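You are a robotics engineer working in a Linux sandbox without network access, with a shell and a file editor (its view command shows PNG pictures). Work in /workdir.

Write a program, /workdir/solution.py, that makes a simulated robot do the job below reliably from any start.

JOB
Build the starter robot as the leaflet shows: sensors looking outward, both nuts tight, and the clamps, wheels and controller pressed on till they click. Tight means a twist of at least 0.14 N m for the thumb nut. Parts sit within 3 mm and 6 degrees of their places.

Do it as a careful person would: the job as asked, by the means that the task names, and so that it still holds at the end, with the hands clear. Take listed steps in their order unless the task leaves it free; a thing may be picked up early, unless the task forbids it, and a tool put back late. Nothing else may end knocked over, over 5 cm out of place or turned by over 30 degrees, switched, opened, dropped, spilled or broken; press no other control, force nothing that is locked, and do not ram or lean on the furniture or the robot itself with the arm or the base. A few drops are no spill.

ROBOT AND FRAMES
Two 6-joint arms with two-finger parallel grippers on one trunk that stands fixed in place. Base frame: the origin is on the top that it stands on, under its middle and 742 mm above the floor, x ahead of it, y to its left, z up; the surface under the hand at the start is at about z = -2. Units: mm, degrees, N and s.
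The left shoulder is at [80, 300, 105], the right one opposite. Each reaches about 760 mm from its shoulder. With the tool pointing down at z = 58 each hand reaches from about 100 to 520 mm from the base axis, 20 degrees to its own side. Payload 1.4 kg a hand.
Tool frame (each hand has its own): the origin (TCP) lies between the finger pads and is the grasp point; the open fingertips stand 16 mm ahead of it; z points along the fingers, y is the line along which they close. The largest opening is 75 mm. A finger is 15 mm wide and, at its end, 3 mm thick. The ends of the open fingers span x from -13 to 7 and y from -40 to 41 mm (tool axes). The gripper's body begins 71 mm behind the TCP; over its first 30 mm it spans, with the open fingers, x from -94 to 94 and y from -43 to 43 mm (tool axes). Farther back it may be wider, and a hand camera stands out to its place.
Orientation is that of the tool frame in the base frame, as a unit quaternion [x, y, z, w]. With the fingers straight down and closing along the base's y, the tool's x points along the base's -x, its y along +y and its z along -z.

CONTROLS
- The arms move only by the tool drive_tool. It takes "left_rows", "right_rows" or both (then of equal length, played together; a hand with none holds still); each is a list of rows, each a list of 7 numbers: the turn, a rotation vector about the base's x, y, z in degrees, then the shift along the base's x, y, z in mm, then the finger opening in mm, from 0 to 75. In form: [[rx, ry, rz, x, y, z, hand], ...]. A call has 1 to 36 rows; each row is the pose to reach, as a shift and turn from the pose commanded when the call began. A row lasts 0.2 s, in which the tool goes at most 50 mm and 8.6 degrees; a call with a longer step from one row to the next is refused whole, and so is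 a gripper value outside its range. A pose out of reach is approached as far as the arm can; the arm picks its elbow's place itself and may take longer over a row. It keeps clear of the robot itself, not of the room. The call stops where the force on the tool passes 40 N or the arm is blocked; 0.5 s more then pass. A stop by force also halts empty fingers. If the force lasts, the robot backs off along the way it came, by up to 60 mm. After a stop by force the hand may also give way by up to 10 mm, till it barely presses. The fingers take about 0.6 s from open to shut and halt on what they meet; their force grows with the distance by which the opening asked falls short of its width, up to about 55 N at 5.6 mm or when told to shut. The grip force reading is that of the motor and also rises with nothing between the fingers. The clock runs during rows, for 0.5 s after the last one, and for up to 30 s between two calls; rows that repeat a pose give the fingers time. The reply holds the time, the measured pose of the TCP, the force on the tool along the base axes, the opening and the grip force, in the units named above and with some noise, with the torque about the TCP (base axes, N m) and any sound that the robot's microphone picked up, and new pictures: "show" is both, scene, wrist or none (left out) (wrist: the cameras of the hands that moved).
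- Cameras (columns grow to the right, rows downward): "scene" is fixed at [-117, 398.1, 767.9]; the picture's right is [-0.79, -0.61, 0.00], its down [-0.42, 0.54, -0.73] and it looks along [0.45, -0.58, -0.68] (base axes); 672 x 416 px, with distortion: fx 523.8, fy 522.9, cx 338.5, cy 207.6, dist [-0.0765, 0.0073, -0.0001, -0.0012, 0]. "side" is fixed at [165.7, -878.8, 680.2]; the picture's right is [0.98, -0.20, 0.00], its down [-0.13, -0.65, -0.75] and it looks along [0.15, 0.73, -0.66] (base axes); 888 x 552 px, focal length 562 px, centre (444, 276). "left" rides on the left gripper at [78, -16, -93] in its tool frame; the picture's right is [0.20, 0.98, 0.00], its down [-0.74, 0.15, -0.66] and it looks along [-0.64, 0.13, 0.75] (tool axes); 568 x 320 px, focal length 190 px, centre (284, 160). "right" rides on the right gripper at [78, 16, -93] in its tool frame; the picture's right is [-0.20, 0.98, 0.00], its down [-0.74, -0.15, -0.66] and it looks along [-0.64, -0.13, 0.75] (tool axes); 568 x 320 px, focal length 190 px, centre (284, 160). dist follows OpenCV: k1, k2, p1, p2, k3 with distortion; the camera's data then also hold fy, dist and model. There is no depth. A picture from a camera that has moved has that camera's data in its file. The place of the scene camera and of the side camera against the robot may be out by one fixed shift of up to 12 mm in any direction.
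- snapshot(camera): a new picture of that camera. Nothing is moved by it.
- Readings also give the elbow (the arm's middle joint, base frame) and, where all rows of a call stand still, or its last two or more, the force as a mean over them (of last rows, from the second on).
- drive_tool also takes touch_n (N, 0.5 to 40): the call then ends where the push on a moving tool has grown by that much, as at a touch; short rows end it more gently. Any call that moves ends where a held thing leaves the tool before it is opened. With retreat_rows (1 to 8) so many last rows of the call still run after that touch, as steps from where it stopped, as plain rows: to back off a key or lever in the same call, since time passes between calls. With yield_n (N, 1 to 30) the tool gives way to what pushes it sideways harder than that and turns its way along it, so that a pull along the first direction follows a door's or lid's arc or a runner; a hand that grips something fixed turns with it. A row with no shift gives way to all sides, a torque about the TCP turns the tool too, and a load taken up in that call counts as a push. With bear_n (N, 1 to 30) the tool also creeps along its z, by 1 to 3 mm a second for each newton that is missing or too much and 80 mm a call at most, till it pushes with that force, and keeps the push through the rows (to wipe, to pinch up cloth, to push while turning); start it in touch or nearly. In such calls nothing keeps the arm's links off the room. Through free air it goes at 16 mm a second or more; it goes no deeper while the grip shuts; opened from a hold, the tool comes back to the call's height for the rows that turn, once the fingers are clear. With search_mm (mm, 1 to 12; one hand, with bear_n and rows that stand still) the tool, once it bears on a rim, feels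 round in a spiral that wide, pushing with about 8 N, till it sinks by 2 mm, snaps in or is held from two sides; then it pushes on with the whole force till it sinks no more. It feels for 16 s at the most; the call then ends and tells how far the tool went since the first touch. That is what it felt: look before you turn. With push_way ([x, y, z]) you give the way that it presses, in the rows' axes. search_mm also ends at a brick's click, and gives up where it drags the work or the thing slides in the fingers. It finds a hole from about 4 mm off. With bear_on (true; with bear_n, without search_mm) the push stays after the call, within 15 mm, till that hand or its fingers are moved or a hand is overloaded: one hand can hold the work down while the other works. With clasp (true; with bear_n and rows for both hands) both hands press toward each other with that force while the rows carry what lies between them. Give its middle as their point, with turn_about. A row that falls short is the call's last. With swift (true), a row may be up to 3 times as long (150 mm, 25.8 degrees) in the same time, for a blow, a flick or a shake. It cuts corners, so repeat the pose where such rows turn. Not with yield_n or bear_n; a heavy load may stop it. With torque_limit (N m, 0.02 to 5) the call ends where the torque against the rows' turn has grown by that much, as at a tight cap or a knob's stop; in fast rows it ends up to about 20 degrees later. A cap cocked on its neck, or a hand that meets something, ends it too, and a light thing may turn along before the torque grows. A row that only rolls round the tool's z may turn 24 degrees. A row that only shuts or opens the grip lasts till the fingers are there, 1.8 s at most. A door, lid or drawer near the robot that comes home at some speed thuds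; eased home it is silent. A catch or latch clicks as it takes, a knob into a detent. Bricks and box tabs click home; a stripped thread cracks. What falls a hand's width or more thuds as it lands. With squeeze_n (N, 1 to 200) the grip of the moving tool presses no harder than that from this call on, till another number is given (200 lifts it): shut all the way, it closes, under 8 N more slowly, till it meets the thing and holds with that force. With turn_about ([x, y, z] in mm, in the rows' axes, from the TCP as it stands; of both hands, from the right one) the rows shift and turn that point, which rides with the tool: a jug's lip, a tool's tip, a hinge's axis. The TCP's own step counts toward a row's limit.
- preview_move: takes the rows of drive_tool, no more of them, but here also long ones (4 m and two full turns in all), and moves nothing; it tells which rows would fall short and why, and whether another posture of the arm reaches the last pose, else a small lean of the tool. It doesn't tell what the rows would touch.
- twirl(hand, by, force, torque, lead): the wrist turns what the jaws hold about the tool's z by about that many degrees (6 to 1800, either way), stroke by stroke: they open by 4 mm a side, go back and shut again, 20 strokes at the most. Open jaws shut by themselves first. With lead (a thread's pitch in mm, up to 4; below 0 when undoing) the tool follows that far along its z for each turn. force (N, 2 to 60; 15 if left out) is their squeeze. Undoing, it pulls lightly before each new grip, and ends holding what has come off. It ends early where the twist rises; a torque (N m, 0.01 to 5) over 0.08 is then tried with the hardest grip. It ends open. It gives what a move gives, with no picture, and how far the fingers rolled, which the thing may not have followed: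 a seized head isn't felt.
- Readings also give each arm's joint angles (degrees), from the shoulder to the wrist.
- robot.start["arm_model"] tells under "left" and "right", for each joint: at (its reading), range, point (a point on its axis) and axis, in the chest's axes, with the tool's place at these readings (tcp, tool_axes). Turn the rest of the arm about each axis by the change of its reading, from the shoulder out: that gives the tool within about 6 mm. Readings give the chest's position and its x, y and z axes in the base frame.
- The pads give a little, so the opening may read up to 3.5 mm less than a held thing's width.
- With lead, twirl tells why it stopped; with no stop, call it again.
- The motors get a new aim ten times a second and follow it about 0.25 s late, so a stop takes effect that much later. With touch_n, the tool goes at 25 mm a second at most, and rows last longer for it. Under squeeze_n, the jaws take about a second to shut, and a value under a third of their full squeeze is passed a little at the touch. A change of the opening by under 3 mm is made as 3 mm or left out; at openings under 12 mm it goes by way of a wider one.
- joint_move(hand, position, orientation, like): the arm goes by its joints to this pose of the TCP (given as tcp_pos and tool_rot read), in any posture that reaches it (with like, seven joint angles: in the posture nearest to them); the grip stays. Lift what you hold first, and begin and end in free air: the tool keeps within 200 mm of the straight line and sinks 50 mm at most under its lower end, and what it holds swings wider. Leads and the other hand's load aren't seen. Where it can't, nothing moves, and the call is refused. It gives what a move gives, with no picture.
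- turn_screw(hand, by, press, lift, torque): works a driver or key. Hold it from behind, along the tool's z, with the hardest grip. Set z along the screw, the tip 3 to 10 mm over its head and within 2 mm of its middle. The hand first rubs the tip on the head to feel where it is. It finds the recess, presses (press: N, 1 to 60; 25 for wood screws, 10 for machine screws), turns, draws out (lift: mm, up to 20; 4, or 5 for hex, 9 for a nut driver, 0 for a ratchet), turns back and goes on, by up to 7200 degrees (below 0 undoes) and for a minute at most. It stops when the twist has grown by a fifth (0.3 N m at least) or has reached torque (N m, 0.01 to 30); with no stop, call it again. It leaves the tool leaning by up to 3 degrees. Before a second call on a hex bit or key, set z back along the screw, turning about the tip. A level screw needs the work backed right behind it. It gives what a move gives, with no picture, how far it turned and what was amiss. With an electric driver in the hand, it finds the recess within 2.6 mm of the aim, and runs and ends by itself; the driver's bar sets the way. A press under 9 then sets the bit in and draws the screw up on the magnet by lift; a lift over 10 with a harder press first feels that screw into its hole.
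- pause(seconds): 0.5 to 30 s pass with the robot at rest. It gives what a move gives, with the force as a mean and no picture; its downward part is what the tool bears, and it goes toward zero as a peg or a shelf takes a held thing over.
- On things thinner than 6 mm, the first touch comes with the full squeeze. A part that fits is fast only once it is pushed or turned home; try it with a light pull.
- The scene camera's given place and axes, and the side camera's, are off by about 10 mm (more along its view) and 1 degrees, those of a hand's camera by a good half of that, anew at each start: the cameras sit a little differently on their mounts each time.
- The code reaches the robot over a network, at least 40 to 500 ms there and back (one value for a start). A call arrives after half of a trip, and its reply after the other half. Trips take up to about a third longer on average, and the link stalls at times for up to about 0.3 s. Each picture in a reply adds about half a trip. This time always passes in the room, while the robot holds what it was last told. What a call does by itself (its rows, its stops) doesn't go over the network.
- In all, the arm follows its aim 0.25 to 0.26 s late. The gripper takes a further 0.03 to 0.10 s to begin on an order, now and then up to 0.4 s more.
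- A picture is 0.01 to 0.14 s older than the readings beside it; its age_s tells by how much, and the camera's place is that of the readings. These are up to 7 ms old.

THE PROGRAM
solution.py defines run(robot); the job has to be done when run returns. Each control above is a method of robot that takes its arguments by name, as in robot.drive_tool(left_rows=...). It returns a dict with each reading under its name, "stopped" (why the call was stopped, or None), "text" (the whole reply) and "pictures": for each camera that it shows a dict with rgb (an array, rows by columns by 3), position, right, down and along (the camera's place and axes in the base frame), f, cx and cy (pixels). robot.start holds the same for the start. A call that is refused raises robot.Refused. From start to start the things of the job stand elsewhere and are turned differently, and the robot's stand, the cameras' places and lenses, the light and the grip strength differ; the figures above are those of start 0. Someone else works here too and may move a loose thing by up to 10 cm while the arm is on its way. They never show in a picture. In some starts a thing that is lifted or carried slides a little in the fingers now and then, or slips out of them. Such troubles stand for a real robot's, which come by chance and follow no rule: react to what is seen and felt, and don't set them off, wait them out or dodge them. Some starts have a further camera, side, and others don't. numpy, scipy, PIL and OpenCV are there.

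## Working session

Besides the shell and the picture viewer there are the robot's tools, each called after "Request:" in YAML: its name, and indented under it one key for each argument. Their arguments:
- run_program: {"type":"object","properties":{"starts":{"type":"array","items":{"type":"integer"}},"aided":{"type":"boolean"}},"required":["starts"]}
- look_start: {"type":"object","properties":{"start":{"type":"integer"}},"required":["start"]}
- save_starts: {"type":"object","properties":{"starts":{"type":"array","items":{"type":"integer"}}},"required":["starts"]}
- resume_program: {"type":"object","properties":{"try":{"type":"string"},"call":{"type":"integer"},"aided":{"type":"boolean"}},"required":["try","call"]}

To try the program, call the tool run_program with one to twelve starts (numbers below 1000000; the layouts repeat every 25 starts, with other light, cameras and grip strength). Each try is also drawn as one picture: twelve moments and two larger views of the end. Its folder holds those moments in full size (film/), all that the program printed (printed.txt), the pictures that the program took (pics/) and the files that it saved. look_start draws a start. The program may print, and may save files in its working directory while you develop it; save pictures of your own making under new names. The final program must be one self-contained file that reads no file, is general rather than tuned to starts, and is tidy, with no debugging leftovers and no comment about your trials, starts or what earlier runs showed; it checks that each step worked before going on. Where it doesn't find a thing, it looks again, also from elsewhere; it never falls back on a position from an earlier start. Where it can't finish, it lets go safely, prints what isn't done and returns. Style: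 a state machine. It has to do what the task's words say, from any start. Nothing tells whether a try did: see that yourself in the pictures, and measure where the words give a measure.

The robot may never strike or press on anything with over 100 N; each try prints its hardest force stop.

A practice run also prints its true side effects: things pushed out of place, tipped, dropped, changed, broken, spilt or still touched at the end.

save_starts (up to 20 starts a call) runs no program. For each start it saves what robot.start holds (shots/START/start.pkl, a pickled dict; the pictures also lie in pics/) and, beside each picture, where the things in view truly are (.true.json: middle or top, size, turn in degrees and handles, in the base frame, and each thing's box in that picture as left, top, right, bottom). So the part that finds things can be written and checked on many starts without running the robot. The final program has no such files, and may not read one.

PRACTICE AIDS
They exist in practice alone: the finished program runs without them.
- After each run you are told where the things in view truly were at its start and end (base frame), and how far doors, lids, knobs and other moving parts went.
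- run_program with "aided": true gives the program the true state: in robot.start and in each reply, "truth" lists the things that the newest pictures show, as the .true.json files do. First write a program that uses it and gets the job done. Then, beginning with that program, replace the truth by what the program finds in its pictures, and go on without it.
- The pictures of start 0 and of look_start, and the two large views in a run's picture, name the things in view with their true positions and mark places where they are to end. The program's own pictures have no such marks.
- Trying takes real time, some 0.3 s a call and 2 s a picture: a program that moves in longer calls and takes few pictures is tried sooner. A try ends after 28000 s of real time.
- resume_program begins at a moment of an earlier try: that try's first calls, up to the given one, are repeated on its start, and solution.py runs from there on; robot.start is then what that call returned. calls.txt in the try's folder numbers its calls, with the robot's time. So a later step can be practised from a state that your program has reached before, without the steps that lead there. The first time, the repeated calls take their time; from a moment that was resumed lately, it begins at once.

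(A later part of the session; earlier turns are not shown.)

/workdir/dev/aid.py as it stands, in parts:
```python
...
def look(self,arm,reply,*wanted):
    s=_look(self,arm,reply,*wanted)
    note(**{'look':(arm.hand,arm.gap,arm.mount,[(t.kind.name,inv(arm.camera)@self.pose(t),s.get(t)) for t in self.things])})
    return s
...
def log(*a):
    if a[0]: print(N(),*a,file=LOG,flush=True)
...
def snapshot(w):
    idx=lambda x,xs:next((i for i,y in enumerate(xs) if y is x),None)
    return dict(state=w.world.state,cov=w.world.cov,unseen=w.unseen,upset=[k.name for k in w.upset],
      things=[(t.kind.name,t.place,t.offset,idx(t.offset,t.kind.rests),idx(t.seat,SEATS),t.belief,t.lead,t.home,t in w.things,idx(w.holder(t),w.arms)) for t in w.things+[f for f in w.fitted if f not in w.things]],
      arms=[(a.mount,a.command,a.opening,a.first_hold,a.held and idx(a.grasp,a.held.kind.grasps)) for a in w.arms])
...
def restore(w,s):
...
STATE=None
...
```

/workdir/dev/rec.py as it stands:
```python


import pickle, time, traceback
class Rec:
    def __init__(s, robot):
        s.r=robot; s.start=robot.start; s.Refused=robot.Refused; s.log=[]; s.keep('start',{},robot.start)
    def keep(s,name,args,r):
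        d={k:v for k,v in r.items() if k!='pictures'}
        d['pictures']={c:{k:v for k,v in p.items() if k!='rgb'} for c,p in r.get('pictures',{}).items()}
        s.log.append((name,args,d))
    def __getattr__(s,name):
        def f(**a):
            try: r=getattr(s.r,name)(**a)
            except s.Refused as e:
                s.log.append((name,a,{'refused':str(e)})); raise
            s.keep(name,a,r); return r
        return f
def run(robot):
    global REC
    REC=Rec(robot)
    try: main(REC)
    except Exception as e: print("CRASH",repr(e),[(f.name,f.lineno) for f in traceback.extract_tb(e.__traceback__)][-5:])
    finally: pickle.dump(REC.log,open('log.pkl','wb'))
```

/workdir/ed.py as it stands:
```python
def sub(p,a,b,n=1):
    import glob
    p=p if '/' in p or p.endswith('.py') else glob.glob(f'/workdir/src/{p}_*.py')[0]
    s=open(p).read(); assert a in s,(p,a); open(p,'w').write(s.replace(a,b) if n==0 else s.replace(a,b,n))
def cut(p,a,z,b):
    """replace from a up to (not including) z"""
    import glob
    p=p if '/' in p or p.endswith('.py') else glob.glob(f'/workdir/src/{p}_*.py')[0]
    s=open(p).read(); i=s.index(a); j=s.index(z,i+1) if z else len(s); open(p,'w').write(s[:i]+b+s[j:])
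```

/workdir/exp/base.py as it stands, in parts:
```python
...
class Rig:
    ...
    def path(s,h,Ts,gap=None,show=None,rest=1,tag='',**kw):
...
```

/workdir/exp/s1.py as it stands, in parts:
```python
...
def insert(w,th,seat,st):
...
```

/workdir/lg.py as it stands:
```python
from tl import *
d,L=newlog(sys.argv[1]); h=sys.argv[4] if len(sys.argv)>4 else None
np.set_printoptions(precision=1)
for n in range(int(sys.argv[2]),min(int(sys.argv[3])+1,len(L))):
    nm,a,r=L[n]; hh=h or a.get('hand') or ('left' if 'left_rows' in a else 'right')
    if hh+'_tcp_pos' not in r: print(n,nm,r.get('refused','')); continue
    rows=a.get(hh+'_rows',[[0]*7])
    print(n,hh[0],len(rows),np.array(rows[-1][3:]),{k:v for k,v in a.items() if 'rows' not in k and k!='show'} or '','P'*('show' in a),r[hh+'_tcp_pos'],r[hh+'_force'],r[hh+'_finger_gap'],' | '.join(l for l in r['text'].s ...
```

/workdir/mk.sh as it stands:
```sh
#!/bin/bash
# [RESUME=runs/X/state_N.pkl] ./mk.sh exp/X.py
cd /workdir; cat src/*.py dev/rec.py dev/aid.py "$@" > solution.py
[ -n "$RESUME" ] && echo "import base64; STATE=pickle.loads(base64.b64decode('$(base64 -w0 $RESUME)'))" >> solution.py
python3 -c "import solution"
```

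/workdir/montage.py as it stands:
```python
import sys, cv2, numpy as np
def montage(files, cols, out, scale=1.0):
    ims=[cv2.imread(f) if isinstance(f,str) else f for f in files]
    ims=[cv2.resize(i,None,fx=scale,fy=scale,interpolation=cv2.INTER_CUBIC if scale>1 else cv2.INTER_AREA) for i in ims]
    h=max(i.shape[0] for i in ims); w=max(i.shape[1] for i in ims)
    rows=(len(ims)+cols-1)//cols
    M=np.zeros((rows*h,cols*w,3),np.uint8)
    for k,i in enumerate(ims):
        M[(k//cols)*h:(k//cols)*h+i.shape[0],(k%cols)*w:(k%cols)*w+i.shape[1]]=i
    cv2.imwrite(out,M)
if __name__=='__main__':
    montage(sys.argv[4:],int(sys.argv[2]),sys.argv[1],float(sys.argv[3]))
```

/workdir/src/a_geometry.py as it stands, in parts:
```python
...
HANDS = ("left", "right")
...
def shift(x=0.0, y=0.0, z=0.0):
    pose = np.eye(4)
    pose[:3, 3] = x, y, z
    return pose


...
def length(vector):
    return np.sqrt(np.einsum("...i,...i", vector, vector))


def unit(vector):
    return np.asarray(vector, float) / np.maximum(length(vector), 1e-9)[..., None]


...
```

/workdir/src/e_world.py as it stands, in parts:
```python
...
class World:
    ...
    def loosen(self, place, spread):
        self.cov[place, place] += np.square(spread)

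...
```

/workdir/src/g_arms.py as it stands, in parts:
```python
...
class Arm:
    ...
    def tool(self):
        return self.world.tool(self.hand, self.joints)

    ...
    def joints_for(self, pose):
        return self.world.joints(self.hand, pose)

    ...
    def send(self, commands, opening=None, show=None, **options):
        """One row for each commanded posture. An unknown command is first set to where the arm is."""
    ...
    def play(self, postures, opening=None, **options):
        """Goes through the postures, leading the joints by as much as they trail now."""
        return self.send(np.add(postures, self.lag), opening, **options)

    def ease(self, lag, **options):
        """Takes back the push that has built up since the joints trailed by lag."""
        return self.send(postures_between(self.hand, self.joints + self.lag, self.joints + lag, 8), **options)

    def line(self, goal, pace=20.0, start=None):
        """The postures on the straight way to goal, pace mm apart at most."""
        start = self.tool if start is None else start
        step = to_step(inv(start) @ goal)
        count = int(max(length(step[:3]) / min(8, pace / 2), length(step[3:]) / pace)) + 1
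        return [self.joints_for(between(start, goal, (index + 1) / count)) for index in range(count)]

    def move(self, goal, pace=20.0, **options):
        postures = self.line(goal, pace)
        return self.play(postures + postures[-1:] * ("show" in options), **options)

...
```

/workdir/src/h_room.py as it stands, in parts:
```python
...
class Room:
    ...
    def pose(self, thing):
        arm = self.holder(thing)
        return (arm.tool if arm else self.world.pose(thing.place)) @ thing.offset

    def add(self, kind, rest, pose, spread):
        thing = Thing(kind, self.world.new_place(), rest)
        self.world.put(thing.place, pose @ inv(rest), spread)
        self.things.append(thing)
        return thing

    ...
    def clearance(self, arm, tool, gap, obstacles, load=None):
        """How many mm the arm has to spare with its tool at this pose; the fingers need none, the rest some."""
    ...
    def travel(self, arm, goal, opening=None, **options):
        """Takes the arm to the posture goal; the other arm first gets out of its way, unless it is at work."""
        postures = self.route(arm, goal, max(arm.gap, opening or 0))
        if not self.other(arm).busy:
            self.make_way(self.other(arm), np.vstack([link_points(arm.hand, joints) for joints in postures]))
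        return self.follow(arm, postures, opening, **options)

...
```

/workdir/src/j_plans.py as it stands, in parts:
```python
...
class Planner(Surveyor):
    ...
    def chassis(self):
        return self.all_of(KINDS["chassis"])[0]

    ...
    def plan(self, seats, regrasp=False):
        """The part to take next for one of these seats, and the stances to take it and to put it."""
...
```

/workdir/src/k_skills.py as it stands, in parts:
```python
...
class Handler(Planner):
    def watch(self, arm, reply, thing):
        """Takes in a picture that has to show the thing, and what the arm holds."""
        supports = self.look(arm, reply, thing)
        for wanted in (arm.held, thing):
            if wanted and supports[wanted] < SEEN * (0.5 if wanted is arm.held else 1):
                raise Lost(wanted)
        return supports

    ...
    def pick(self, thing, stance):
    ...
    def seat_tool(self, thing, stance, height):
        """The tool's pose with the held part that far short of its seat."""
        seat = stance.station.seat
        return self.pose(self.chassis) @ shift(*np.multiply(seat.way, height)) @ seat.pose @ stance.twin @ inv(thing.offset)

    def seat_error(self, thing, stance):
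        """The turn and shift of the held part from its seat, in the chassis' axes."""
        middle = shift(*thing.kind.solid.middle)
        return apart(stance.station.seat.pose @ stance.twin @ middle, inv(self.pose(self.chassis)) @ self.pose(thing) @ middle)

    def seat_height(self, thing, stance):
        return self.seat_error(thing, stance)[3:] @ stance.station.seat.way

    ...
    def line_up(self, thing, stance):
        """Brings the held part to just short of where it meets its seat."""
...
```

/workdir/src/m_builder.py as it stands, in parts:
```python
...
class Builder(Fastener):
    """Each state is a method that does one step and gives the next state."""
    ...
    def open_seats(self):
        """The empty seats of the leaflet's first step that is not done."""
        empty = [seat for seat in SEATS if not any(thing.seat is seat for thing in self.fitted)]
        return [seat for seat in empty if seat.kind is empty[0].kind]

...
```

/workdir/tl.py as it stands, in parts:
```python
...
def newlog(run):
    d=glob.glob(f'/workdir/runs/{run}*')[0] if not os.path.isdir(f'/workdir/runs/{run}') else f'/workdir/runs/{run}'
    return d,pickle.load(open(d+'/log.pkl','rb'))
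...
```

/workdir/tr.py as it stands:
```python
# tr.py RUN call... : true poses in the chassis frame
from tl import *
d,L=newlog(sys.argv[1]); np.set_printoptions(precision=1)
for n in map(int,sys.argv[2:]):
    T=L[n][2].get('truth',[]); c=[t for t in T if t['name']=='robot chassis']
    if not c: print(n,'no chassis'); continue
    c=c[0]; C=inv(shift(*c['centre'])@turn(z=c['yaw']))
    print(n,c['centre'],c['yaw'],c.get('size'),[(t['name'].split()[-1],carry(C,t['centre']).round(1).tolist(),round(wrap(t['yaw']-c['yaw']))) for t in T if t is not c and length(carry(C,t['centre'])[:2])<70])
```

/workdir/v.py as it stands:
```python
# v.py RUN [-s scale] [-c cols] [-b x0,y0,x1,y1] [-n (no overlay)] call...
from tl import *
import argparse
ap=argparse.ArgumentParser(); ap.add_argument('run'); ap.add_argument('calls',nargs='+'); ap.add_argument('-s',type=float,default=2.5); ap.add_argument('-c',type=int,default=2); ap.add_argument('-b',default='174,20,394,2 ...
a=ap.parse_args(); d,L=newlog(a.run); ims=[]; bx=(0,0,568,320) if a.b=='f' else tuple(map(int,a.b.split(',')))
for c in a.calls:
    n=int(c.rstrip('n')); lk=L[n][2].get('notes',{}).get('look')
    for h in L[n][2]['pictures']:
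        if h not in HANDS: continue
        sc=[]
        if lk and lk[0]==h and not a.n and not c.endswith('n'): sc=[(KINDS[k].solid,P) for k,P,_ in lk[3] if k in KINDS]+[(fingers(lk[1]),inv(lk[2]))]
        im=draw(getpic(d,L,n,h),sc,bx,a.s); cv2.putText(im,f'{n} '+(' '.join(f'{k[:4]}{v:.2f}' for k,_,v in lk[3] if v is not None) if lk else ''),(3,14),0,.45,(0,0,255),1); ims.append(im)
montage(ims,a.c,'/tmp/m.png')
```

```bash
cd /workdir; sq(){ sed -e 's/  */ /g' -e 's/\[ /[/g' -e 's/\. / /g'; }; grep -v "  in \|  push " runs/023_start19/dbg.txt | sq | awk '/plan wheel/{f=1} f||/TROUBLE|plan|fitted|heard/' | cut -c1-110; echo; grep -A14 -m1 "plan wheel" runs/023_start19/dbg.txt | grep " in " | sq; echo; sq < runs/023_start6/dbg.txt
```

```text
17 plan motor 2 left [177.2 59.3] [285.8 47.1] [0, 0]
41 fitted True T[312, 26, 17]2/0 [-1 0 0]/90
41 plan motor 2 right [390.7 -98.1] [337.7 44.8] [-11, -11]
100 TROUBLE the motor does not go in [('deliver', 1902), ('fit', 1801), ('enter', 1780)]
102 plan motor 1 right [341.2 41.1] [336.4 44.6] [-11]
123 fitted True T[306, 24, 17]1/0 [0 0 0]/93
123 plan clamp 49 left [393.4 187.5] [160 25.] [0, 0]
144 plan clamp 35 left [160.6 23.5] [385 143.1] [-34, 34]
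161 plan clamp 9 left [386.7 152.7] [276.3 39.7] [0, 0]
183 > heard: snap
186 fitted True T[304, 23, 17]0/0 [0 0 0]/0
186 plan clamp 54 left [488.7 135.4] [385 150.] [-11, -11]
203 plan clamp 40 right [386.1 148.1] [289.9 -129.9] [-34, 34]
224 plan clamp 14 right [283.3 -123.5] [324.2 38.5] [-11, -11]
249 > heard: snap
252 fitted True T[313, 18, 17]1/0 [-1 0 0]/0
252 plan wheel 11 right [321.1 207.5] [367.5 33 ] [-10, -11]
265 picked -0.8 [0.1 -1.4 -0.7 -1.7 -0.5 1 ]
271 above [-0.4 0.3 0.2 10.3 -0.1 0.5] T[312, 19, 17]1/0 [9 -1 1]/90
274 release 6.0 0.2
275 fitted False T[312, 19, 17]2/0 [3 0 -1]/90
286 > heard: snap
286 squeezed 20 52.9 T[313, 18, 17]2/0 [1 0 0]/88
287 release 6.100000000000001 0.1
288 plan wheel 18 right [185.4 -158.8] [261 34.6] [-11, -11]
300 picked -0.8 [-0 -1.8 -0.3 -0.4 -0.3 0.3]
309 above [-0.2 -0.1 -0.3 -11.9 -1.1 0.1] T[311, 18, 17]2/0 -
313 release 4.0 0.2
314 fitted False T[313, 18, 17]1/0 -
324 > heard: snap
324 squeezed 20 53.2 T[313, 18, 17]2/0 -
325 release 5.799999999999997 0.2
326 plan battery 1 left [346.2 328.3] [314.1 -11.6] [0, 0]
338 picked -0.9 [-0.5 -0.5 0.3 0.4 -0 -0.2]
344 above [-0 0.2 0.2 0.2 0.5 5.5] T[315, 19, 17]1/0 [1 0 5]/1
346 wiggled [-0.6 0.1 -0.2 0.1 -0.3 2.4] [1.9 -2.8 -1 ] T[315, 19, 17]1/0 [1 -1 2]/1
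348 wiggled [-0.3 -0.2 -0.1 0.1 -0.8 2.1] [-0.5 0.8 -0.7] T[316, 18, 17]2/0 [-1 0 1]/1
350 wiggled [-0.4 -0.2 -0.2 -0.2 -0.4 1.9] [0.4 -0.8 1.4] T[316, 17, 17]1/0 [0 0 1]/1
352 wiggled [-0.4 -0.2 -0.2 0.2 -1.3 1.8] [-0.4 0.4 0.1] T[316, 15, 17]1/0 [1 -1 1]/1
358 above [-0.1 0.1 0.1 0.1 -0.1 7.1] T[316, 16, 17]2/0 [0 0 7]/1
361 wiggled [-0.3 -0.1 0.2 0.6 0.1 1.4] [-3 1.1 0.3] T[317, 16, 17]2/0 [0 0 1]/1
363 wiggled [-0.2 -0.1 0.2 0.3 -0 1.5] [-0.3 -0.5 2.1] T[317, 16, 17]2/0 [0 0 1]/1
365 wiggled [-0.1 -0.3 0 0.4 0 1.5] [0.2 -0.1 2.8] T[317, 16, 17]2/0 [0 0 1]/1
367 wiggled [0.1 -0.1 0.2 0.5 0.1 1.3] [-0.4 -0.1 3.2] T[316, 16, 17]2/0 [0 -1 1]/0
369 pushed [0.3 0 0.1 0.4 0.1 1.3] T[316, 16, 17]2/0 [1 -1 1]/1
371 pushed [0.7 -0.1 0.1 0.4 0.1 1.4] T[317, 16, 17]2/0 [0 -1 1]/1
373 pushed [0.9 -0.2 0.1 0.4 0.2 1.3] T[317, 16, 17]2/0 [0 -1 1]/1
375 pushed [1 -0.3 -0 0.4 0.1 1.3] T[317, 16, 17]2/0 [0 -1 1]/1
377 pushed [0.6 -0.3 -0 0.3 0.1 1.2] T[317, 16, 17]2/0 [0 -1 1]/0
378 release 4.0 1.7
379 > stopped in row 3 (left hand): the held thing left the tool; the commanded pose is now the measured one
379 fitted False T[316, 18, 17]2/0 [0 -1 1]/2
379 TROUBLE the battery is not fast [('fasten', 1913)]
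381 TROUBLE the battery is not fast [('fasten', 1913)]
381 TROUBLE the battery is not fast [('fasten', 1913)]
381 TROUBLE the battery is not fast [('fasten', 1913)]

272 in [-0.2 0.9 0.3 5.8 -0.1 -1.4] [1.6 0.3 0.3] T[312, 19, 17]1/0 [5 -1 -1]/90
273 in [0.3 0.1 0 2.5 0.6 -1.1] [3.3 3.5 1.5] T[312, 19, 17]2/0 [2 -1 0]/89
310 in [-0 -0.1 -0.1 -6.9 0.6 0.1] [-0.6 -0.4 -0.2] T[311, 18, 17]2/0 -
311 in [-0.1 0 -0 -4 0.4 -0.1] [-1.1 -0.5 -0.6] T[313, 18, 17]2/0 -

31 plan motor 2 right [232.8 -70.5] [318.6 -114 ] [0, 0]
44 picked -0.7 [3.3 1.3 -0.3 -1.4 -0.2 0.6]
48 above [-0.2 0.2 0.1 0 0.2 12.1] T[356, -81, 23]-176/0 [1 1 13]/91
49 in [0.2 0.1 -0.1 0.7 0.4 5.7] [-0.4 -0.1 0.4] T[356, -81, 23]-176/0 [2 1 7]/91
50 in [0.1 -0 -0.1 0.6 0.1 4 ] [0.9 0.6 2.4] T[356, -81, 23]-176/0 [1 1 5]/91
51 in [0.2 0.1 0 0.6 -0 3.9] [0.8 0.1 4.3] T[356, -81, 23]-176/0 [1 1 5]/91
52 wiggled [0 0.4 -0 0.7 0.3 3.9] [-0.8 0 3.3] T[356, -81, 23]-176/0 [1 1 5]/91
53 in [-0 0.4 -0.1 0.6 0.3 3.9] [-0.4 -0.7 2 ] T[356, -81, 23]-176/0 [1 1 5]/91
54 wiggled [-0.3 0 -0.1 0.7 0.3 4 ] [0.3 -0.5 3.8] T[356, -81, 24]-176/1 [2 1 4]/91
55 in [-0.3 0.2 0 0.7 0.2 4 ] [0.5 0.2 2.6] T[356, -81, 24]-176/1 [2 1 4]/91
56 wiggled [0 0.5 -0.3 0.7 0.3 4 ] [-0.2 -1 1.5] T[356, -81, 24]-176/1 [2 1 4]/92
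57 in [0 0.6 -0.2 0.6 0.4 4 ] [-0.6 0.3 3.1] T[356, -81, 23]-176/0 [2 0 5]/92
58 wiggled [0 0.4 -0.2 0.9 0.5 3.9] [-2.4 -2.8 2.4] T[355, -81, 24]-176/1 [1 0 4]/91
59 push 9 [1 0.6 7.1]
60 pushed [0.3 0.2 -0.3 0.9 0.3 4.1] T[355, -81, 24]-176/1 [1 0 4]/91
61 push 20 [2.2 1.9 14.3]
62 pushed [0.4 -0 -0.3 0.2 0.2 3.6] T[356, -81, 23]-176/0 [2 0 5]/90
63 push 30 [0.1 0.9 22 ]
64 pushed [0.4 -0.2 -0.3 0.2 0.2 3.6] T[356, -81, 23]-176/0 [2 0 5]/90
65 push 38 [-0.1 1.7 27.8]
66 pushed [-0.8 -2.5 -0.8 0.8 0.2 4.1] T[356, -81, 23]-176/0 [2 0 4]/87
67 push 44 [-0.2 1.6 30.8]
68 pushed [0.1 -2.7 -1 0.5 0.3 3.5] T[356, -81, 23]-176/0 [2 0 4]/86
69 release 4.0 0.1
70 fitted False T[354, -83, 23]-179/0 [0 1 2]/84
70 TROUBLE the motor is not fast [('fasten', 1913)]
72 TROUBLE the motor is not fast [('fasten', 1913)]
72 TROUBLE the motor is not fast [('fasten', 1913)]
72 TROUBLE the motor is not fast [('fasten', 1913)]
```

```bash
cd /workdir; sq(){ sed -e 's/  */ /g' -e 's/\[ /[/g' -e 's/\. / /g'; }; grep "TROUBLE\|plan\|fitted\|>" runs/023_start11/dbg.txt | sq | cut -c1-130;  grep -A16 -m1 "plan battery" runs/023_start11/dbg.txt | sq
```

```text
35 plan motor 2 left [239.7 159.2] [310.7 94.9] [0, 0]
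64 fitted True T[285, 72, 16]-83/0 [0 1 0]/90
64 plan motor 2 left [273.2 -65.8] [315.7 47 ] [-11, -11]
92 fitted True T[285, 71, 16]-83/0 [0 0 1]/91
92 plan clamp 47 left [184.9 138.6] [335 400.] [0, 0]
109 plan clamp 33 left [334.1 400.6] [255.1 195.1] [-45, 34]
127 plan clamp 9 left [259.5 198.1] [311.7 100 ] [0, 0]
157 > heard: snap
160 fitted True T[285, 72, 16]-83/0 [-1 1 0]/0
160 plan clamp 50 right [465.7 -58.9] [260 -75.] [0, 0]
181 plan clamp 36 right [259.7 -75 ] [435 -106.9] [-45, 34]
199 plan clamp 12 right [435.4 -101.7] [316.1 53.6] [0, 0]
224 > heard: snap
227 fitted True T[284, 72, 16]-84/0 [0 0 0]/0
227 plan wheel 1 left [257.4 294.3] [318.5 16 ] [0, 0]
267 fitted False T[287, 75, 16]-80/0 [4 0 -1]/90
276 > heard: snap
278 plan wheel 20 right [125.8 -99.2] [260 -75.] [0, 0]
299 plan wheel 7 right [260.2 -75.5] [307.3 126.6] [-11, -11]
310 TROUBLE the chassis is not where it was [('deliver', 1902), ('fit', 1801), ('enter', 1771), ('watch', 1653)]
313 plan wheel 11 right [303.8 124.6] [301.1 146.3] [-11]
354 TROUBLE the chassis is not where it was [('deliver', 1902), ('fit', 1801), ('enter', 1773), ('line_up', 1748)]
362 plan wheel 19 right [352.5 -10 ] [260 -150.] [-45]
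370 plan wheel 0 right [259.4 -148.2] [313.5 13 ] [0, 0]
389 fitted False T[338, -36, 16]-37/0 -
399 > heard: snap
401 plan battery 13 left [409 134.8] [330.6 -57.3] [-11, -11]
453 TROUBLE the battery does not go in [('deliver', 1902), ('fit', 1801), ('enter', 1780)]
455 plan battery 7 left [325.1 -46.1] [330.3 -54.1] [-11]
499 TROUBLE the battery does not go in [('deliver', 1902), ('fit', 1801), ('enter', 1780)]
501 plan battery 7 left [327.8 -51.5] [331.4 -56.9] [-11]
550 TROUBLE the battery does not go in [('deliver', 1902), ('fit', 1801), ('enter', 1780)]
552 plan battery 7 left [329.2 -53.1] [332.1 -57.7] [-11]
597 TROUBLE the battery does not go in [('deliver', 1902), ('fit', 1801), ('enter', 1780)]
401 plan battery 13 left [409 134.8] [330.6 -57.3] [-11, -11]
410 picked -0.8 [-0.1 -0.3 0.4 0.8 0.1 -0.2]
414 above [-0 0.1 -0.2 0.7 -0.3 6.2] T[340, -38, 16]-38/0 [1 -1 6]/0
415 in [-0 -0 0.1 -0.7 -0.1 2.2] [1.2 -0.5 1.3] T[339, -38, 16]-38/0 [0 0 1]/0
416 in [-0 0 0.1 -0.7 -0.1 2.1] [1.3 -2 4.4] T[339, -38, 16]-38/0 [0 0 1]/0
417 wiggled [-0.2 -0.2 0.1 -0.4 0.2 2 ] [-1.2 1.9 2.9] T[339, -38, 16]-38/0 [0 0 1]/0
418 in [-0.2 -0.2 0 -0.6 -0.1 2.2] [0.7 -0.3 3.2] T[339, -38, 16]-38/0 [0 0 1]/0
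419 wiggled [-0.4 -0.6 0.1 -0.3 -0.3 2.2] [-1.4 1.5 1 ] T[340, -38, 16]-38/0 [0 0 2]/1
420 in [-0.3 -0.6 0 -0.2 -0.5 2.2] [-0.6 1.3 -0.2] T[340, -38, 16]-38/0 [0 0 2]/0
421 wiggled [-0.1 -0.2 -0 -0.1 -0.1 2.1] [-1 -0.4 2 ] T[340, -39, 16]-38/0 [-1 0 1]/0
422 in [-0.1 -0.2 -0 -0.2 -0.1 2.1] [0.3 -0.2 1.9] T[340, -39, 16]-38/0 [-1 0 2]/0
423 wiggled [-0.3 -0.5 0.3 -0 0.3 2 ] [-0.8 2.1 0.4] T[340, -39, 16]-38/0 [-1 0 2]/0
427 above [0.1 0.1 -0.1 0.1 0.5 7.7] T[340, -37, 16]-39/0 [0 0 7]/0
428 in [0 -0.1 -0.1 0.1 0 2.4] [0.8 -1.7 2.9] T[340, -37, 16]-39/0 [0 0 2]/0
429 in [0.1 -0.2 -0.1 0.2 0.1 2.1] [1.6 -1.7 4.6] T[340, -37, 16]-39/0 [0 0 1]/0
430 wiggled [-0.1 -0.8 -0.1 0.2 0.2 2.1] [-1.2 1 0.8] T[340, -37, 16]-39/0 [0 0 1]/1
431 in [-0.1 -0.8 -0 0.2 0.2 2.1] [-0.4 1.1 1.5] T[340, -37, 16]-39/0 [0 0 2]/1
```

```bash
cd /workdir; cat > ins.py <<'E'
# ins.py RUN from to : compact insertion trace
import sys,re
out=[]
for l in open(f'/workdir/runs/{sys.argv[1]}/dbg.txt'):
    n=int(l.split()[0])
    if not int(sys.argv[2])<=n<=int(sys.argv[3]): continue
    w=l.split()[1]; v=re.findall(r'\[([^\]]*)\]',l)
    if w=='plan': out.append('\n'+l.strip()[:70]+'\n')
    elif w in('above','in','wiggled','pushed','tap'):
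        e=v[0].split(); out.append(('\n %d '%n if w=='above' else '')+w[0]+'('+','.join(e[3:])+') ')
    elif w in ('>','TROUBLE','fitted'): out.append(' '.join(l.split()[1:])[:70]+' ')
print(''.join(out))
E
python3 ins.py 023_start19 0 252;  python3 ins.py 023_start11 0 400
```

```text
17 plan motor 2 left [177.2  59.3] [285.8  47.1] [0, 0]

 31 a(-0.3,0.4,10.5) i(0.9,-0.9,6.2) i(0.3,-0.2,3.) p(0.6,0.,1.1) p(0.5,-0.,1.3) p(0.5,0.3,-1.1) fitted True T[312, 26, 17]2/0 [-1 0 0]/90 
41 plan motor 2 right [390.7 -98.1] [337.7  44.8] [-11, -11]

 61 a(0.6,-0.2,12.3) i(0.5,0.1,6.3) i(0.6,0.,6.1) w(0.7,-0.1,6.4) i(0.7,0.1,6.5) w(0.7,-0.,6.5) i(0.6,0.2,6.7) w(0.6,0.1,6.6) i(0.7,0.2,6.9) w(1.1,0.4,6.8) 
 74 a(-0.1,-0.4,13.4) i(-0.1,0.7,6.2) i(-0.1,0.7,5.9) w(-0.1,0.8,6.1) i(-0.1,0.7,6.2) w(-0.4,0.7,6.4) i(0.,0.8,6.5) w(0.,0.8,6.2) i(-0.1,0.9,6.4) w(0.,0.7,6.6) 
 89 a(-0.3,0.3,12.8) i(-0.1,-0.6,7.2) i(0.,-0.6,6.3) w(0.1,-0.3,6.3) i(0.,-0.3,6.4) w(0.3,-0.3,6.5) i(0.2,-0.2,6.5) w(1.2,-0.,6.5) i(0.7,-0.6,6.5) w(1.7,-0.4,6.7) TROUBLE the motor does not go in [('deliver', 1902), ('fit', 1801), (' 
102 plan motor 1 right [341.2  41.1] [336.4  44.6] [-11]

 108 a(0.6,-0.3,13.7) i(0.9,0.1,10.) i(0.8,0.,8.1) i(0.6,-0.2,6.8) w(2.,0.1,6.2) i(1.7,0.2,6.2) w(2.3,0.3,6.4) i(2.2,0.3,6.6) w(4.8,-0.5,4.4) i(3.5,-0.4,1.7) p(4.3,-0.4,0.7) p(4.1,-0.3,-1.9) fitted True T[306, 24, 17]1/0 [0 0 0]/93 
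123 plan clamp 49 left [393.4 187.5] [160.  25.] [0, 0]

144 plan clamp 35 left [160.6  23.5] [385.  143.1] [-34, 34]

161 plan clamp 9 left [386.7 152.7] [276.3  39.7] [0, 0]

 177 a(0.4,0.,18.3) i(0.7,0.,12.) i(0.3,-0.1,7.5) i(-0.2,0.1,3.7) p(0.7,0.1,1.1) > heard: snap p(0.5,0.2,-0.2) fitted True T[304, 23, 17]0/0 [0 0 0]/0 
186 plan clamp 54 left [488.7 135.4] [385. 150.] [-11, -11]

203 plan clamp 40 right [386.1 148.1] [ 289.9 -129.9] [-34, 34]

224 plan clamp 14 right [ 283.3 -123.5] [324.2  38.5] [-11, -11]

 242 a(0.2,0.6,19.2) i(-0.2,-0.6,12.) i(0.5,-0.5,9.8) i(0.8,-0.,8.2) i(0.4,-0.3,3.3) p(1.,-0.4,0.6) > heard: snap p(0.9,0.,-0.3) fitted True T[313, 18, 17]1/0 [-1 0 0]/0 
252 plan wheel 11 right [321.1 207.5] [367.5  33. ] [-10, -11]


35 plan motor 2 left [239.7 159.2] [310.7  94.9] [0, 0]

 54 a(-0.2,0.3,12.) i(0.3,0.8,8.1) i(0.6,0.6,5.2) i(0.1,0.2,3.5) i(0.3,0.1,3.1) p(0.,-0.1,0.3) p(0.3,-0.1,-0.1) fitted True T[285, 72, 16]-83/0 [0 1 0]/90 
64 plan motor 2 left [273.2 -65.8] [315.7  47. ] [-11, -11]

 83 a(-0.1,0.5,11.5) i(0.4,0.7,7.7) i(0.4,0.2,4.3) i(0.2,0.,2.2) p(0.1,-0.,1.2) p(0.1,0.,1.) fitted True T[285, 71, 16]-83/0 [0 0 1]/91 
92 plan clamp 47 left [184.9 138.6] [335. 400.] [0, 0]

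109 plan clamp 33 left [334.1 400.6] [255.1 195.1] [-45, 34]

127 plan clamp 9 left [259.5 198.1] [311.7 100. ] [0, 0]

 146 a(-0.,0.,18.3) i(-0.2,0.,14.5) i(0.4,0.8,13.8) w(-0.5,-0.5,10.1) i(0.5,0.6,8.1) i(-0.8,0.6,6.) i(-0.7,0.4,4.6) p(-0.1,0.4,1.6) p(0.2,0.1,1.7) > heard: snap p(0.,0.,0.3) fitted True T[285, 72, 16]-83/0 [-1 1 0]/0 
160 plan clamp 50 right [465.7 -58.9] [260. -75.] [0, 0]

181 plan clamp 36 right [259.7 -75. ] [ 435.  -106.9] [-45, 34]

199 plan clamp 12 right [ 435.4 -101.7] [316.1  53.6] [0, 0]

 215 a(-0.1,-0.,17.5) i(-0.2,0.2,14.5) i(-1.,0.9,14.2) w(-0.,0.1,9.9) i(0.3,0.1,5.2) p(-1.3,-0.1,0.) p(-1.2,-0.1,0.1) > heard: snap p(-1.1,0.2,-1.2) fitted True T[284, 72, 16]-84/0 [0 0 0]/0 
227 plan wheel 1 left [257.4 294.3] [318.5  16. ] [0, 0]

 246 a(11.,-1.8,-0.) i(10.3,-1.8,0.4) w(9.8,-1.2,-0.1) i(9.8,-1.1,-0.) w(8.4,2.1,-0.1) i(8.5,2.1,-0.2) w(8.4,0.3,0.1) i(8.,0.8,-0.1) w(8.9,-1.2,-0.4) 
 260 a(13.,-0.1,-0.4) i(10.,-1.1,-0.1) i(8.2,-0.8,-0.1) i(8.1,-0.8,-0.2) w(4.,-0.5,-0.1) i(3.5,0.,-0.1) fitted False T[287, 75, 16]-80/0 [ 4 0 -1]/90 > heard: snap 
278 plan wheel 20 right [125.8 -99.2] [260. -75.] [0, 0]

299 plan wheel 7 right [260.2 -75.5] [307.3 126.6] [-11, -11]
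TROUBLE the chassis is not where it was [('deliver', 1902), ('fit', 18 
313 plan wheel 11 right [303.8 124.6] [301.1 146.3] [-11]

 321 a(-18.6,4.,8.7) i(-18.,4.1,8.8) w(-18.1,4.1,9.) i(-18.2,4.3,9.) w(-18.2,4.2,8.9) i(-18.1,4.4,9.1) w(-18.1,4.4,9.2) i(-18.2,4.4,9.3) w(-17.9,4.4,9.) 
 337 a(-20.8,4.9,7.8) i(-19.7,4.6,8.5) w(-19.7,4.8,8.5) i(-19.9,4.7,8.8) w(-20.,4.6,8.5) i(-24.2,-1.9,0.5) w(-24.1,-1.9,0.5) i(-22.2,-4.,1.5) i(-21.6,-5.3,1.7) w(-21.6,-5.3,1.6) i(-21.5,-5.7,1.8) w(-21.3,-5.6,1.5) i(-21.3,-5.8,1.4) w(-21.2,-5.6,1.1) i(-20.7,-6.2,0.6) w(-20.3,-6.3,0.6) TROUBLE the chassis is not where it was [('deliver', 1902), ('fit', 18 
362 plan wheel 19 right [352.5 -10. ] [ 260. -150.] [-45]

370 plan wheel 0 right [ 259.4 -148.2] [313.5  13. ] [0, 0]

 383 a(-12.1,-0.2,-0.5) i(-7.7,-0.2,-0.4) i(-6.3,-0.,-0.5) w(-5.,0.6,-0.5) i(-3.8,0.5,-0.1) fitted False T[338, -36, 16]-37/0 - > heard: snap 
```

```bash
cd /workdir; cat > exp/fr.py <<'E'
def main(robot):
    w=Builder(robot); restore(w,STATE)
    th,a,b=w.plan(w.open_seats()); w.pick(th,a); arm=a.arm; seat=b.station.seat
    w.watch(arm, w.travel(arm, arm.joints_for(shift(z=25) @ w.seat_tool(th, b, 12)), show="wrist"), w.chassis)
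    for off,depth,mode in (((0,2,0),3,0),((0,-2,0),1.5,0),((-2,0,0),3,0),((2,0,0),6,0),((0,2,0),8,0),((1,1.5,0),1,1),((-1,-1.5,0),1,1)):
        w.line_up(th,b); R=w.pose(w.chassis)[:3,:3]; d=R@off
        arm.move(shift(*d)@w.seat_tool(th,b,17),4); arm.move(shift(*d)@w.seat_tool(th,b,13),2); arm.move(shift(*d)@w.seat_tool(th,b,11),2); lag=arm.lag
        for k in range(3):
            arm.send(np.add(arm.line(shift(z=-max(depth,3))@arm.tool,2),lag))
        arm.send(np.add(arm.line(shift(z=-depth)@arm.tool,2)[-1:],lag))
        t0=arm.tool[:3,3]; c0=w.pose(w.chassis)[:3,3]; out=[]
        if mode:
            r=arm.play([arm.joints]*2,bear_n=6,search_mm=4,show='wrist'); w.world.loosen(w.chassis.place,1); w.look(arm,r,w.chassis); arm.command=None
            log('search',w.seat_error(th,b)[3:],(w.pose(w.chassis)[:3,3]-c0)@R)
        else:
          for k in range(12):
            r=arm.move(shift(*-d)@arm.tool,2,show='wrist'); w.world.loosen(w.chassis.place,1); w.look(arm,r,w.chassis)
            u=-unit(d); out.append(f"t{(arm.tool[:3,3]-t0)@u:.1f} c{(w.pose(w.chassis)[:3,3]-c0)@u:.1f} e{-w.seat_error(th,b)[3:]@unit(off):.1f} h{w.seat_height(th,b):.1f} F{arm.force@u:.0f},{arm.force[2]:.0f}")
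            if (arm.tool[:3,3]-t0)@u>5: break
          log(off,depth,' | '.join(out))
        if not mode: arm.ease(lag)
        arm.move(shift(z=14)@arm.tool,4); w.world.loosen(w.chassis.place,2)
E
RESUME=runs/023_start6/state_31.pkl ./mk.sh exp/fr.py; head -40 runs/023_start6/calls.txt | tail -12 | cut -c1-100; python3 v.py 023_start11 310 313 321 354 -c 4 -s 1.4 -b 134,0,434,260
```

```text
29 194.3 s drive_tool
30 200.7 s drive_tool
31 205.2 s drive_tool
32 212.4 s drive_tool
33 216.1 s drive_tool
34 218.2 s drive_tool
35 220.2 s drive_tool
36 221.7 s drive_tool
37 223.5 s drive_tool
38 224.6 s drive_tool
39 225.7 s drive_tool
40 226.8 s drive_tool
```

Request:
resume_program:
  try: "023_start6"
  call: 31
  aided: true

```text
start 6: the program ran to its end; ended at 206 s after 0 calls; force stops 0; side effects: none; picture: runs/024_start6/film.png
truly, at the start (base frame, mm): robot chassis middle [356.0, -81.0, 23.0], turned -176.0 degrees; square motor middle [185.0, 126.0, 7.0], turned 89.0 degrees; square motor middle [247.0, -67.0, 7.0], turned 85.0 degrees; spacer middle [246.0, 118.0, 11.0], turned 92.0 degrees; spacer middle [199.0, 45.0, 11.0], turned 84.0 degrees; spacer middle [174.0, -144.0, 11.0], turned -146.0 degrees; spacer middle [288.0, -196.0, 11.0], turned -117.0 degrees; deck board middle [380.0, 259.0, 16.0], turned -69.0 degrees; yellow battery middle [389.0, 391.0, 6.0], turned 124.0 degrees; wall sensor middle [284.0, -347.0, 13.0], turned -100.0 degrees; wall sensor middle [457.0, -126.0, 13.0], turned -122.0 degrees; wall sensor middle [438.0, -255.0, 13.0], turned -1.0 degrees; motor clamp middle [231.0, 165.0, 6.0], turned 33.0 degrees; drive wheel middle [144.0, 217.0, 22.0], turned -123.0 degrees; thumb nut middle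 [301.0, 73.0, 6.0], turned 111.0 degrees; motor clamp middle [421.0, 17.0, 6.0], turned 18.0 degrees
truly, at the end (base frame, mm): robot chassis middle [356.0, -81.0, 23.0], turned -176.0 degrees; square motor middle [185.0, 126.0, 7.0], turned 89.0 degrees; square motor middle [247.0, -67.0, 7.0], turned 85.0 degrees; spacer middle [246.0, 118.0, 11.0], turned 92.0 degrees; spacer middle [199.0, 45.0, 11.0], turned 84.0 degrees; spacer middle [174.0, -144.0, 11.0], turned -146.0 degrees; spacer middle [288.0, -196.0, 11.0], turned -117.0 degrees; deck board middle [380.0, 259.0, 16.0], turned -69.0 degrees; yellow battery middle [389.0, 391.0, 6.0], turned 124.0 degrees; wall sensor middle [284.0, -347.0, 13.0], turned -100.0 degrees; wall sensor middle [457.0, -126.0, 13.0], turned -122.0 degrees; wall sensor middle [438.0, -255.0, 13.0], turned -1.0 degrees; motor clamp middle [231.0, 165.0, 6.0], turned 33.0 degrees; drive wheel middle [144.0, 217.0, 22.0], turned -123.0 degrees; thumb nut middle [301.0, 73.0, 6.0], turned 111.0 degrees; motor clamp middle [421.0, 17.0, 6.0], turned 18.0 degrees
CRASH KeyError('right') [('run', 1952), ('main', 2032), ('__init__', 1841), ('__init__', 1286)]
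```

View /tmp/m.png

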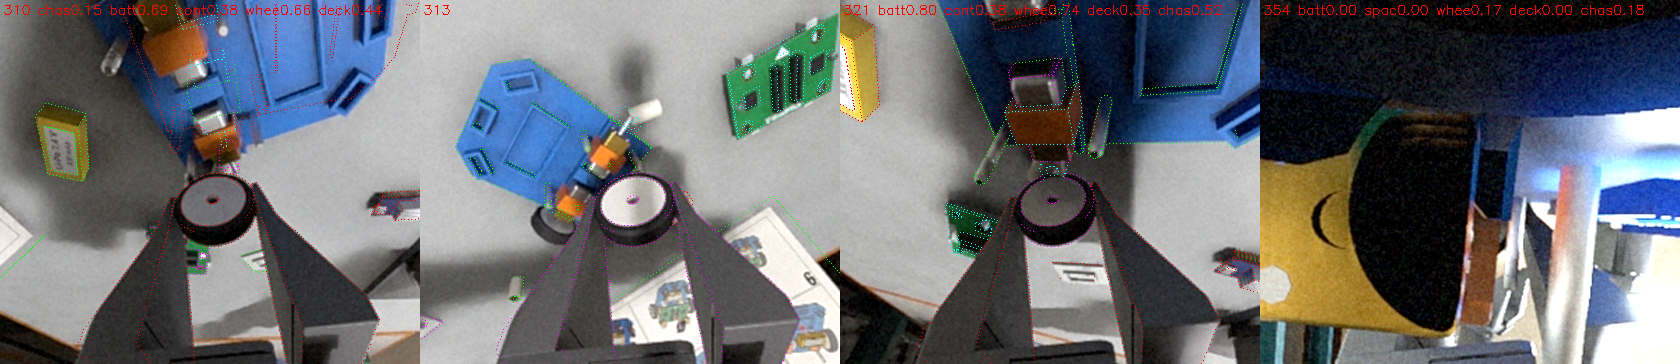

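```bash
cd /workdir; cat > mv.py <<'E'
# mv.py RUN [a b]: true moves of things that no hand is near
from tl import *
d,L=newlog(sys.argv[1]); a,b=(map(int,sys.argv[2:4]) if len(sys.argv)>2 else (0,len(L))); last={}
for n,(nm,ar,r) in enumerate(L):
    if 'truth' not in r: continue
    cur={}
    for t in r['truth']: cur.setdefault(t['name'],[]).append(t)
    for k,ts in cur.items():
        old=last.setdefault(k,[])
        for t in ts:
            ds=[length(np.subtract(o['centre'],t['centre'])) for o in old]
            if ds and min(ds)<5: old[int(np.argmin(ds))]=t; continue
            tcp=min(length(np.subtract(r[h+'_tcp_pos'],t['centre'])) for h in HANDS)
            if a<=n<=b and n and tcp>(0 if 'chassis' in k else 50): print(n,r['clock'],k,t['centre'],t['yaw'],'tilt',t['tilt'],'hand',round(tcp))
            old.append(t)
E
python3 mv.py 023_start11 36 400; python3 lg.py 023_start11 308 311; python3 lg.py 023_start11 351 355; grep -n "start\[" src/*.py
```

```text
310 712.7 robot chassis [291.0, 93.0, 16.0] -69.0 tilt 0 hand 78
310 712.7 square motor [305.0, 132.0, 12.0] 163.0 tilt 91 hand 60
310 712.7 square motor [328.0, 74.0, 11.0] -131.0 tilt 90 hand 98
310 712.7 spacer [304.0, 166.0, -3.0] 165.0 tilt 90 hand 75
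310 712.7 motor clamp [325.0, 81.0, 13.0] -69.0 tilt 0 hand 91
310 712.7 motor clamp [307.0, 125.0, 13.0] 112.0 tilt 0 hand 61
310 712.7 drive wheel [336.0, 53.0, 11.0] 24.0 tilt 90 hand 116
356 836.1 robot chassis [292.0, 76.0, 16.0] -75.0 tilt 0 hand 62
356 836.1 square motor [327.0, 53.0, 11.0] 1.0 tilt 90 hand 92
356 836.1 motor clamp [325.0, 60.0, 13.0] -76.0 tilt 0 hand 85
356 836.1 motor clamp [313.0, 106.0, 13.0] 106.0 tilt 0 hand 55
356 836.1 drive wheel [332.0, 31.0, 12.0] 20.0 tilt 90 hand 111
357 843.5 robot chassis [337.0, -35.0, 16.0] -37.0 tilt 0 hand 317
357 843.5 square motor [328.0, 6.0, 11.0] -122.0 tilt 90 hand 350
357 843.5 square motor [379.0, -32.0, 11.0] 47.0 tilt 90 hand 342
357 843.5 spacer [404.0, -57.0, 3.0] 94.0 tilt 0 hand 340
357 843.5 motor clamp [373.0, -28.0, 13.0] -37.0 tilt 0 hand 342
357 843.5 motor clamp [334.0, 1.0, 13.0] 144.0 tilt 0 hand 348
357 843.5 drive wheel [397.0, -46.0, 11.0] 55.0 tilt 90 hand 342
308 r 3 [ 3.7 -4.4 34.5  0. ]  P [258.0, -68.2, 69.3] [-0.6, -0.6, -0.3] 39.2 
309 l 8 [-47.5  97.8  -1.3  61. ]   [144.2, 398.2, 107.9] [-0.2, -0.2, 1.0] 61.2 
310 r 9 [ 38.  217.9 -19.1   0. ]  P [302.5, 147.8, 69.8] [-0.3, -2.2, 3.9] 39.2 
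311 r 1 [0 0 0 0] {'hand': 'right', 'position': [302.5, 147.8, 69.80000000000007], 'orientation': [0.7594499179002521, -0.6388455912371761, -0.0770347164957419, -0.09580075789128158]}  [303.1, 147.0, 70.6] [-1.3, -2.5, -0.6] 39.2 
351 r 9 [-0.   0.1  0.2  0. ]  P [276.4, 165.3, 14.6] [-1.2, 2.0, 20.5] 39.4 
352 r 11 [0. 0. 0. 0.]  P [276.6, 164.8, 14.4] [-1.4, 0.9, 20.5] 39.4 
353 r 6 [-9.1 12.4 -0.5  0. ]   [274.2, 165.3, 14.3] [-2.1, -1.6, 23.1] 39.4 
354 r 4 [ 9.4 -3.6 -0.8  0. ]  P [275.5, 167.8, 13.6] [-1.8, -1.9, 20.5] 39.4 
355 r 1 [0 0 0 0] {'hand': 'right', 'position': [275.5, 167.80000000000007, 13.599999999999937], 'orientation': [0.7722153297780746, -0.45621345547781095, -0.2964046772949097, -0.328172263871332]}  [278.9, 172.6, 22.3] [-1.5, -1.4, 2.4] 39.4 
src/ib_survey.py:23:        self.views = [(arm, arm.joints, Picture(robot.start["pictures"][arm.hand])) for arm in self.arms]
src/ib_survey.py:47:        fixed = [data for camera, data in self.robot.start["pictures"].items() if camera not in HANDS]
```

```bash
cd /workdir; cat > /tmp/e1.py <<'E'
import sys; sys.path.insert(0,'/workdir')
from ed import *
sub('dev/rec.py',"s.r=robot; s.start=robot.start;","""s.r=robot; s.start=robot.start
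        for h in ('left','right'):
            if h not in s.start['pictures']: s.start['pictures'][h]=robot.snapshot(camera=h)['pictures'][h]
       """)
E
python3 /tmp/e1.py
RESUME=runs/023_start6/state_31.pkl ./mk.sh exp/fr.py
```

```text
(no output)
```

Request:
resume_program:
  try: "023_start6"
  call: 31
  aided: true

```text
start 6: the program ran to its end; ended at 472 s after 146 calls; force stops 0; side effects: sr motor is still touched; picture: runs/025_start6/film.png
truly, at the start (base frame, mm): robot chassis middle [356.0, -81.0, 23.0], turned -176.0 degrees; square motor middle [185.0, 126.0, 7.0], turned 89.0 degrees; square motor middle [247.0, -67.0, 7.0], turned 85.0 degrees; spacer middle [246.0, 118.0, 11.0], turned 92.0 degrees; spacer middle [199.0, 45.0, 11.0], turned 84.0 degrees; spacer middle [174.0, -144.0, 11.0], turned -146.0 degrees; spacer middle [288.0, -196.0, 11.0], turned -117.0 degrees; deck board middle [380.0, 259.0, 16.0], turned -69.0 degrees; yellow battery middle [389.0, 391.0, 6.0], turned 124.0 degrees; wall sensor middle [284.0, -347.0, 13.0], turned -100.0 degrees; wall sensor middle [457.0, -126.0, 13.0], turned -122.0 degrees; wall sensor middle [438.0, -255.0, 13.0], turned -1.0 degrees; motor clamp middle [231.0, 165.0, 6.0], turned 33.0 degrees; drive wheel middle [144.0, 217.0, 22.0], turned -123.0 degrees; thumb nut middle [301.0, 73.0, 6.0], turned 111.0 degrees; motor clamp middle [421.0, 17.0, 6.0], turned 18.0 degrees
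truly, at the end (base frame, mm): robot chassis middle [347.0, -81.0, 23.0], turned -178.0 degrees; square motor middle [185.0, 126.0, 7.0], turned 89.0 degrees; square motor middle [315.0, -107.0, 34.0], turned 131.0 degrees; spacer middle [199.0, 45.0, 11.0], turned 84.0 degrees; spacer middle [174.0, -144.0, 11.0], turned -146.0 degrees; spacer middle [288.0, -196.0, 11.0], turned -117.0 degrees; deck board middle [380.0, 259.0, 16.0], turned -69.0 degrees; yellow battery middle [389.0, 391.0, 6.0], turned 124.0 degrees; wall sensor middle [284.0, -347.0, 13.0], turned -100.0 degrees; wall sensor middle [457.0, -126.0, 13.0], turned -122.0 degrees; wall sensor middle [438.0, -255.0, 13.0], turned -1.0 degrees; drive wheel middle [144.0, 217.0, 22.0], turned -123.0 degrees; thumb nut middle [301.0, 73.0, 6.0], turned 111.0 degrees; motor clamp middle [421.0, 17.0, 6.0], turned 18.0 degrees; drive wheel middle [129.0, -192.0, 22.0], turned -101.0 degrees; thumb nut middle [165.0, 2.0, 6.0], turned -109.0 degrees
```

```bash
cd /workdir; grep -v above runs/025_start6/dbg.txt
```

```text
0 plan motor 2 right [232.8 -70.5] [ 318.6 -114. ] [0, 0]
13  picked -0.7 [ 0.2  1.  -1.6 -0.7 -0.2 -0.8]
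32 (0, 2, 0) 3 t0.5 c0.5 e-2.6 h6.3 F1,3 | t0.6 c0.5 e-2.5 h6.4 F-0,4 | t0.7 c0.6 e-2.5 h6.4 F-2,4 | t4.0 c0.3 e1.1 h5.3 F-1,1 | t4.7 c0.5 e1.6 h5.4 F-1,1 | t7.3 c1.8 e2.3 h5.3 F-0,0
52 (0, -2, 0) 1.5 t0.8 c-1.3 e-0.4 h3.0 F1,3 | t1.5 c-0.8 e-0.2 h3.0 F-1,2 | t2.1 c-0.8 e0.1 h2.7 F-2,2 | t3.5 c0.3 e0.5 h2.4 F-1,2 | t4.5 c1.0 e0.6 h2.6 F-1,2 | t5.7 c2.3 e0.5 h2.5 F-2,1
74 (-2, 0, 0) 3 t-0.2 c-0.0 e-1.3 h4.3 F-0,4 | t0.0 c0.0 e-1.2 h4.3 F-2,4 | t0.1 c-0.0 e-1.2 h4.2 F-1,3 | t1.6 c0.6 e-0.4 h4.4 F-1,1 | t4.4 c1.6 e1.7 h3.6 F-2,3 | t7.0 c4.0 e1.5 h3.3 F-1,3
95 (2, 0, 0) 6 t0.5 c-0.1 e-1.4 h3.9 F-2,2 | t0.5 c-0.1 e-1.4 h4.1 F-1,2 | t0.8 c0.1 e-1.3 h4.1 F-1,2 | t0.9 c0.0 e-1.4 h4.1 F-3,4 | t1.1 c0.0 e-1.2 h4.0 F-2,3 | t2.3 c0.7 e-1.1 h4.2 F-2,2 | t5.5 c2.2 e0.4 h3.7 F-2,1
113 (0, 2, 0) 8 t0.8 c0.1 e-0.5 h2.7 F0,5 | t0.8 c0.0 e-0.4 h2.6 F-1,4 | t1.0 c0.2 e-0.4 h2.6 F-1,4 | t2.2 c1.4 e-0.4 h2.7 F-1,3 | t4.2 c3.2 e-0.3 h2.6 F-1,4 | t5.6 c4.5 e-0.3 h2.3 F-2,4
128    > the right tool went since the first touch: [-0.3, 0.2, -0.1]
128 search [-0.9  0.6  3.8] [ 0.3 -0.3 -0. ]
143    > the right tool went since the first touch: [-0.6, -0.7, -0.1]
143 search [-1.3 -1.4  3.8] [ 0.7  0.1 -0. ]
```

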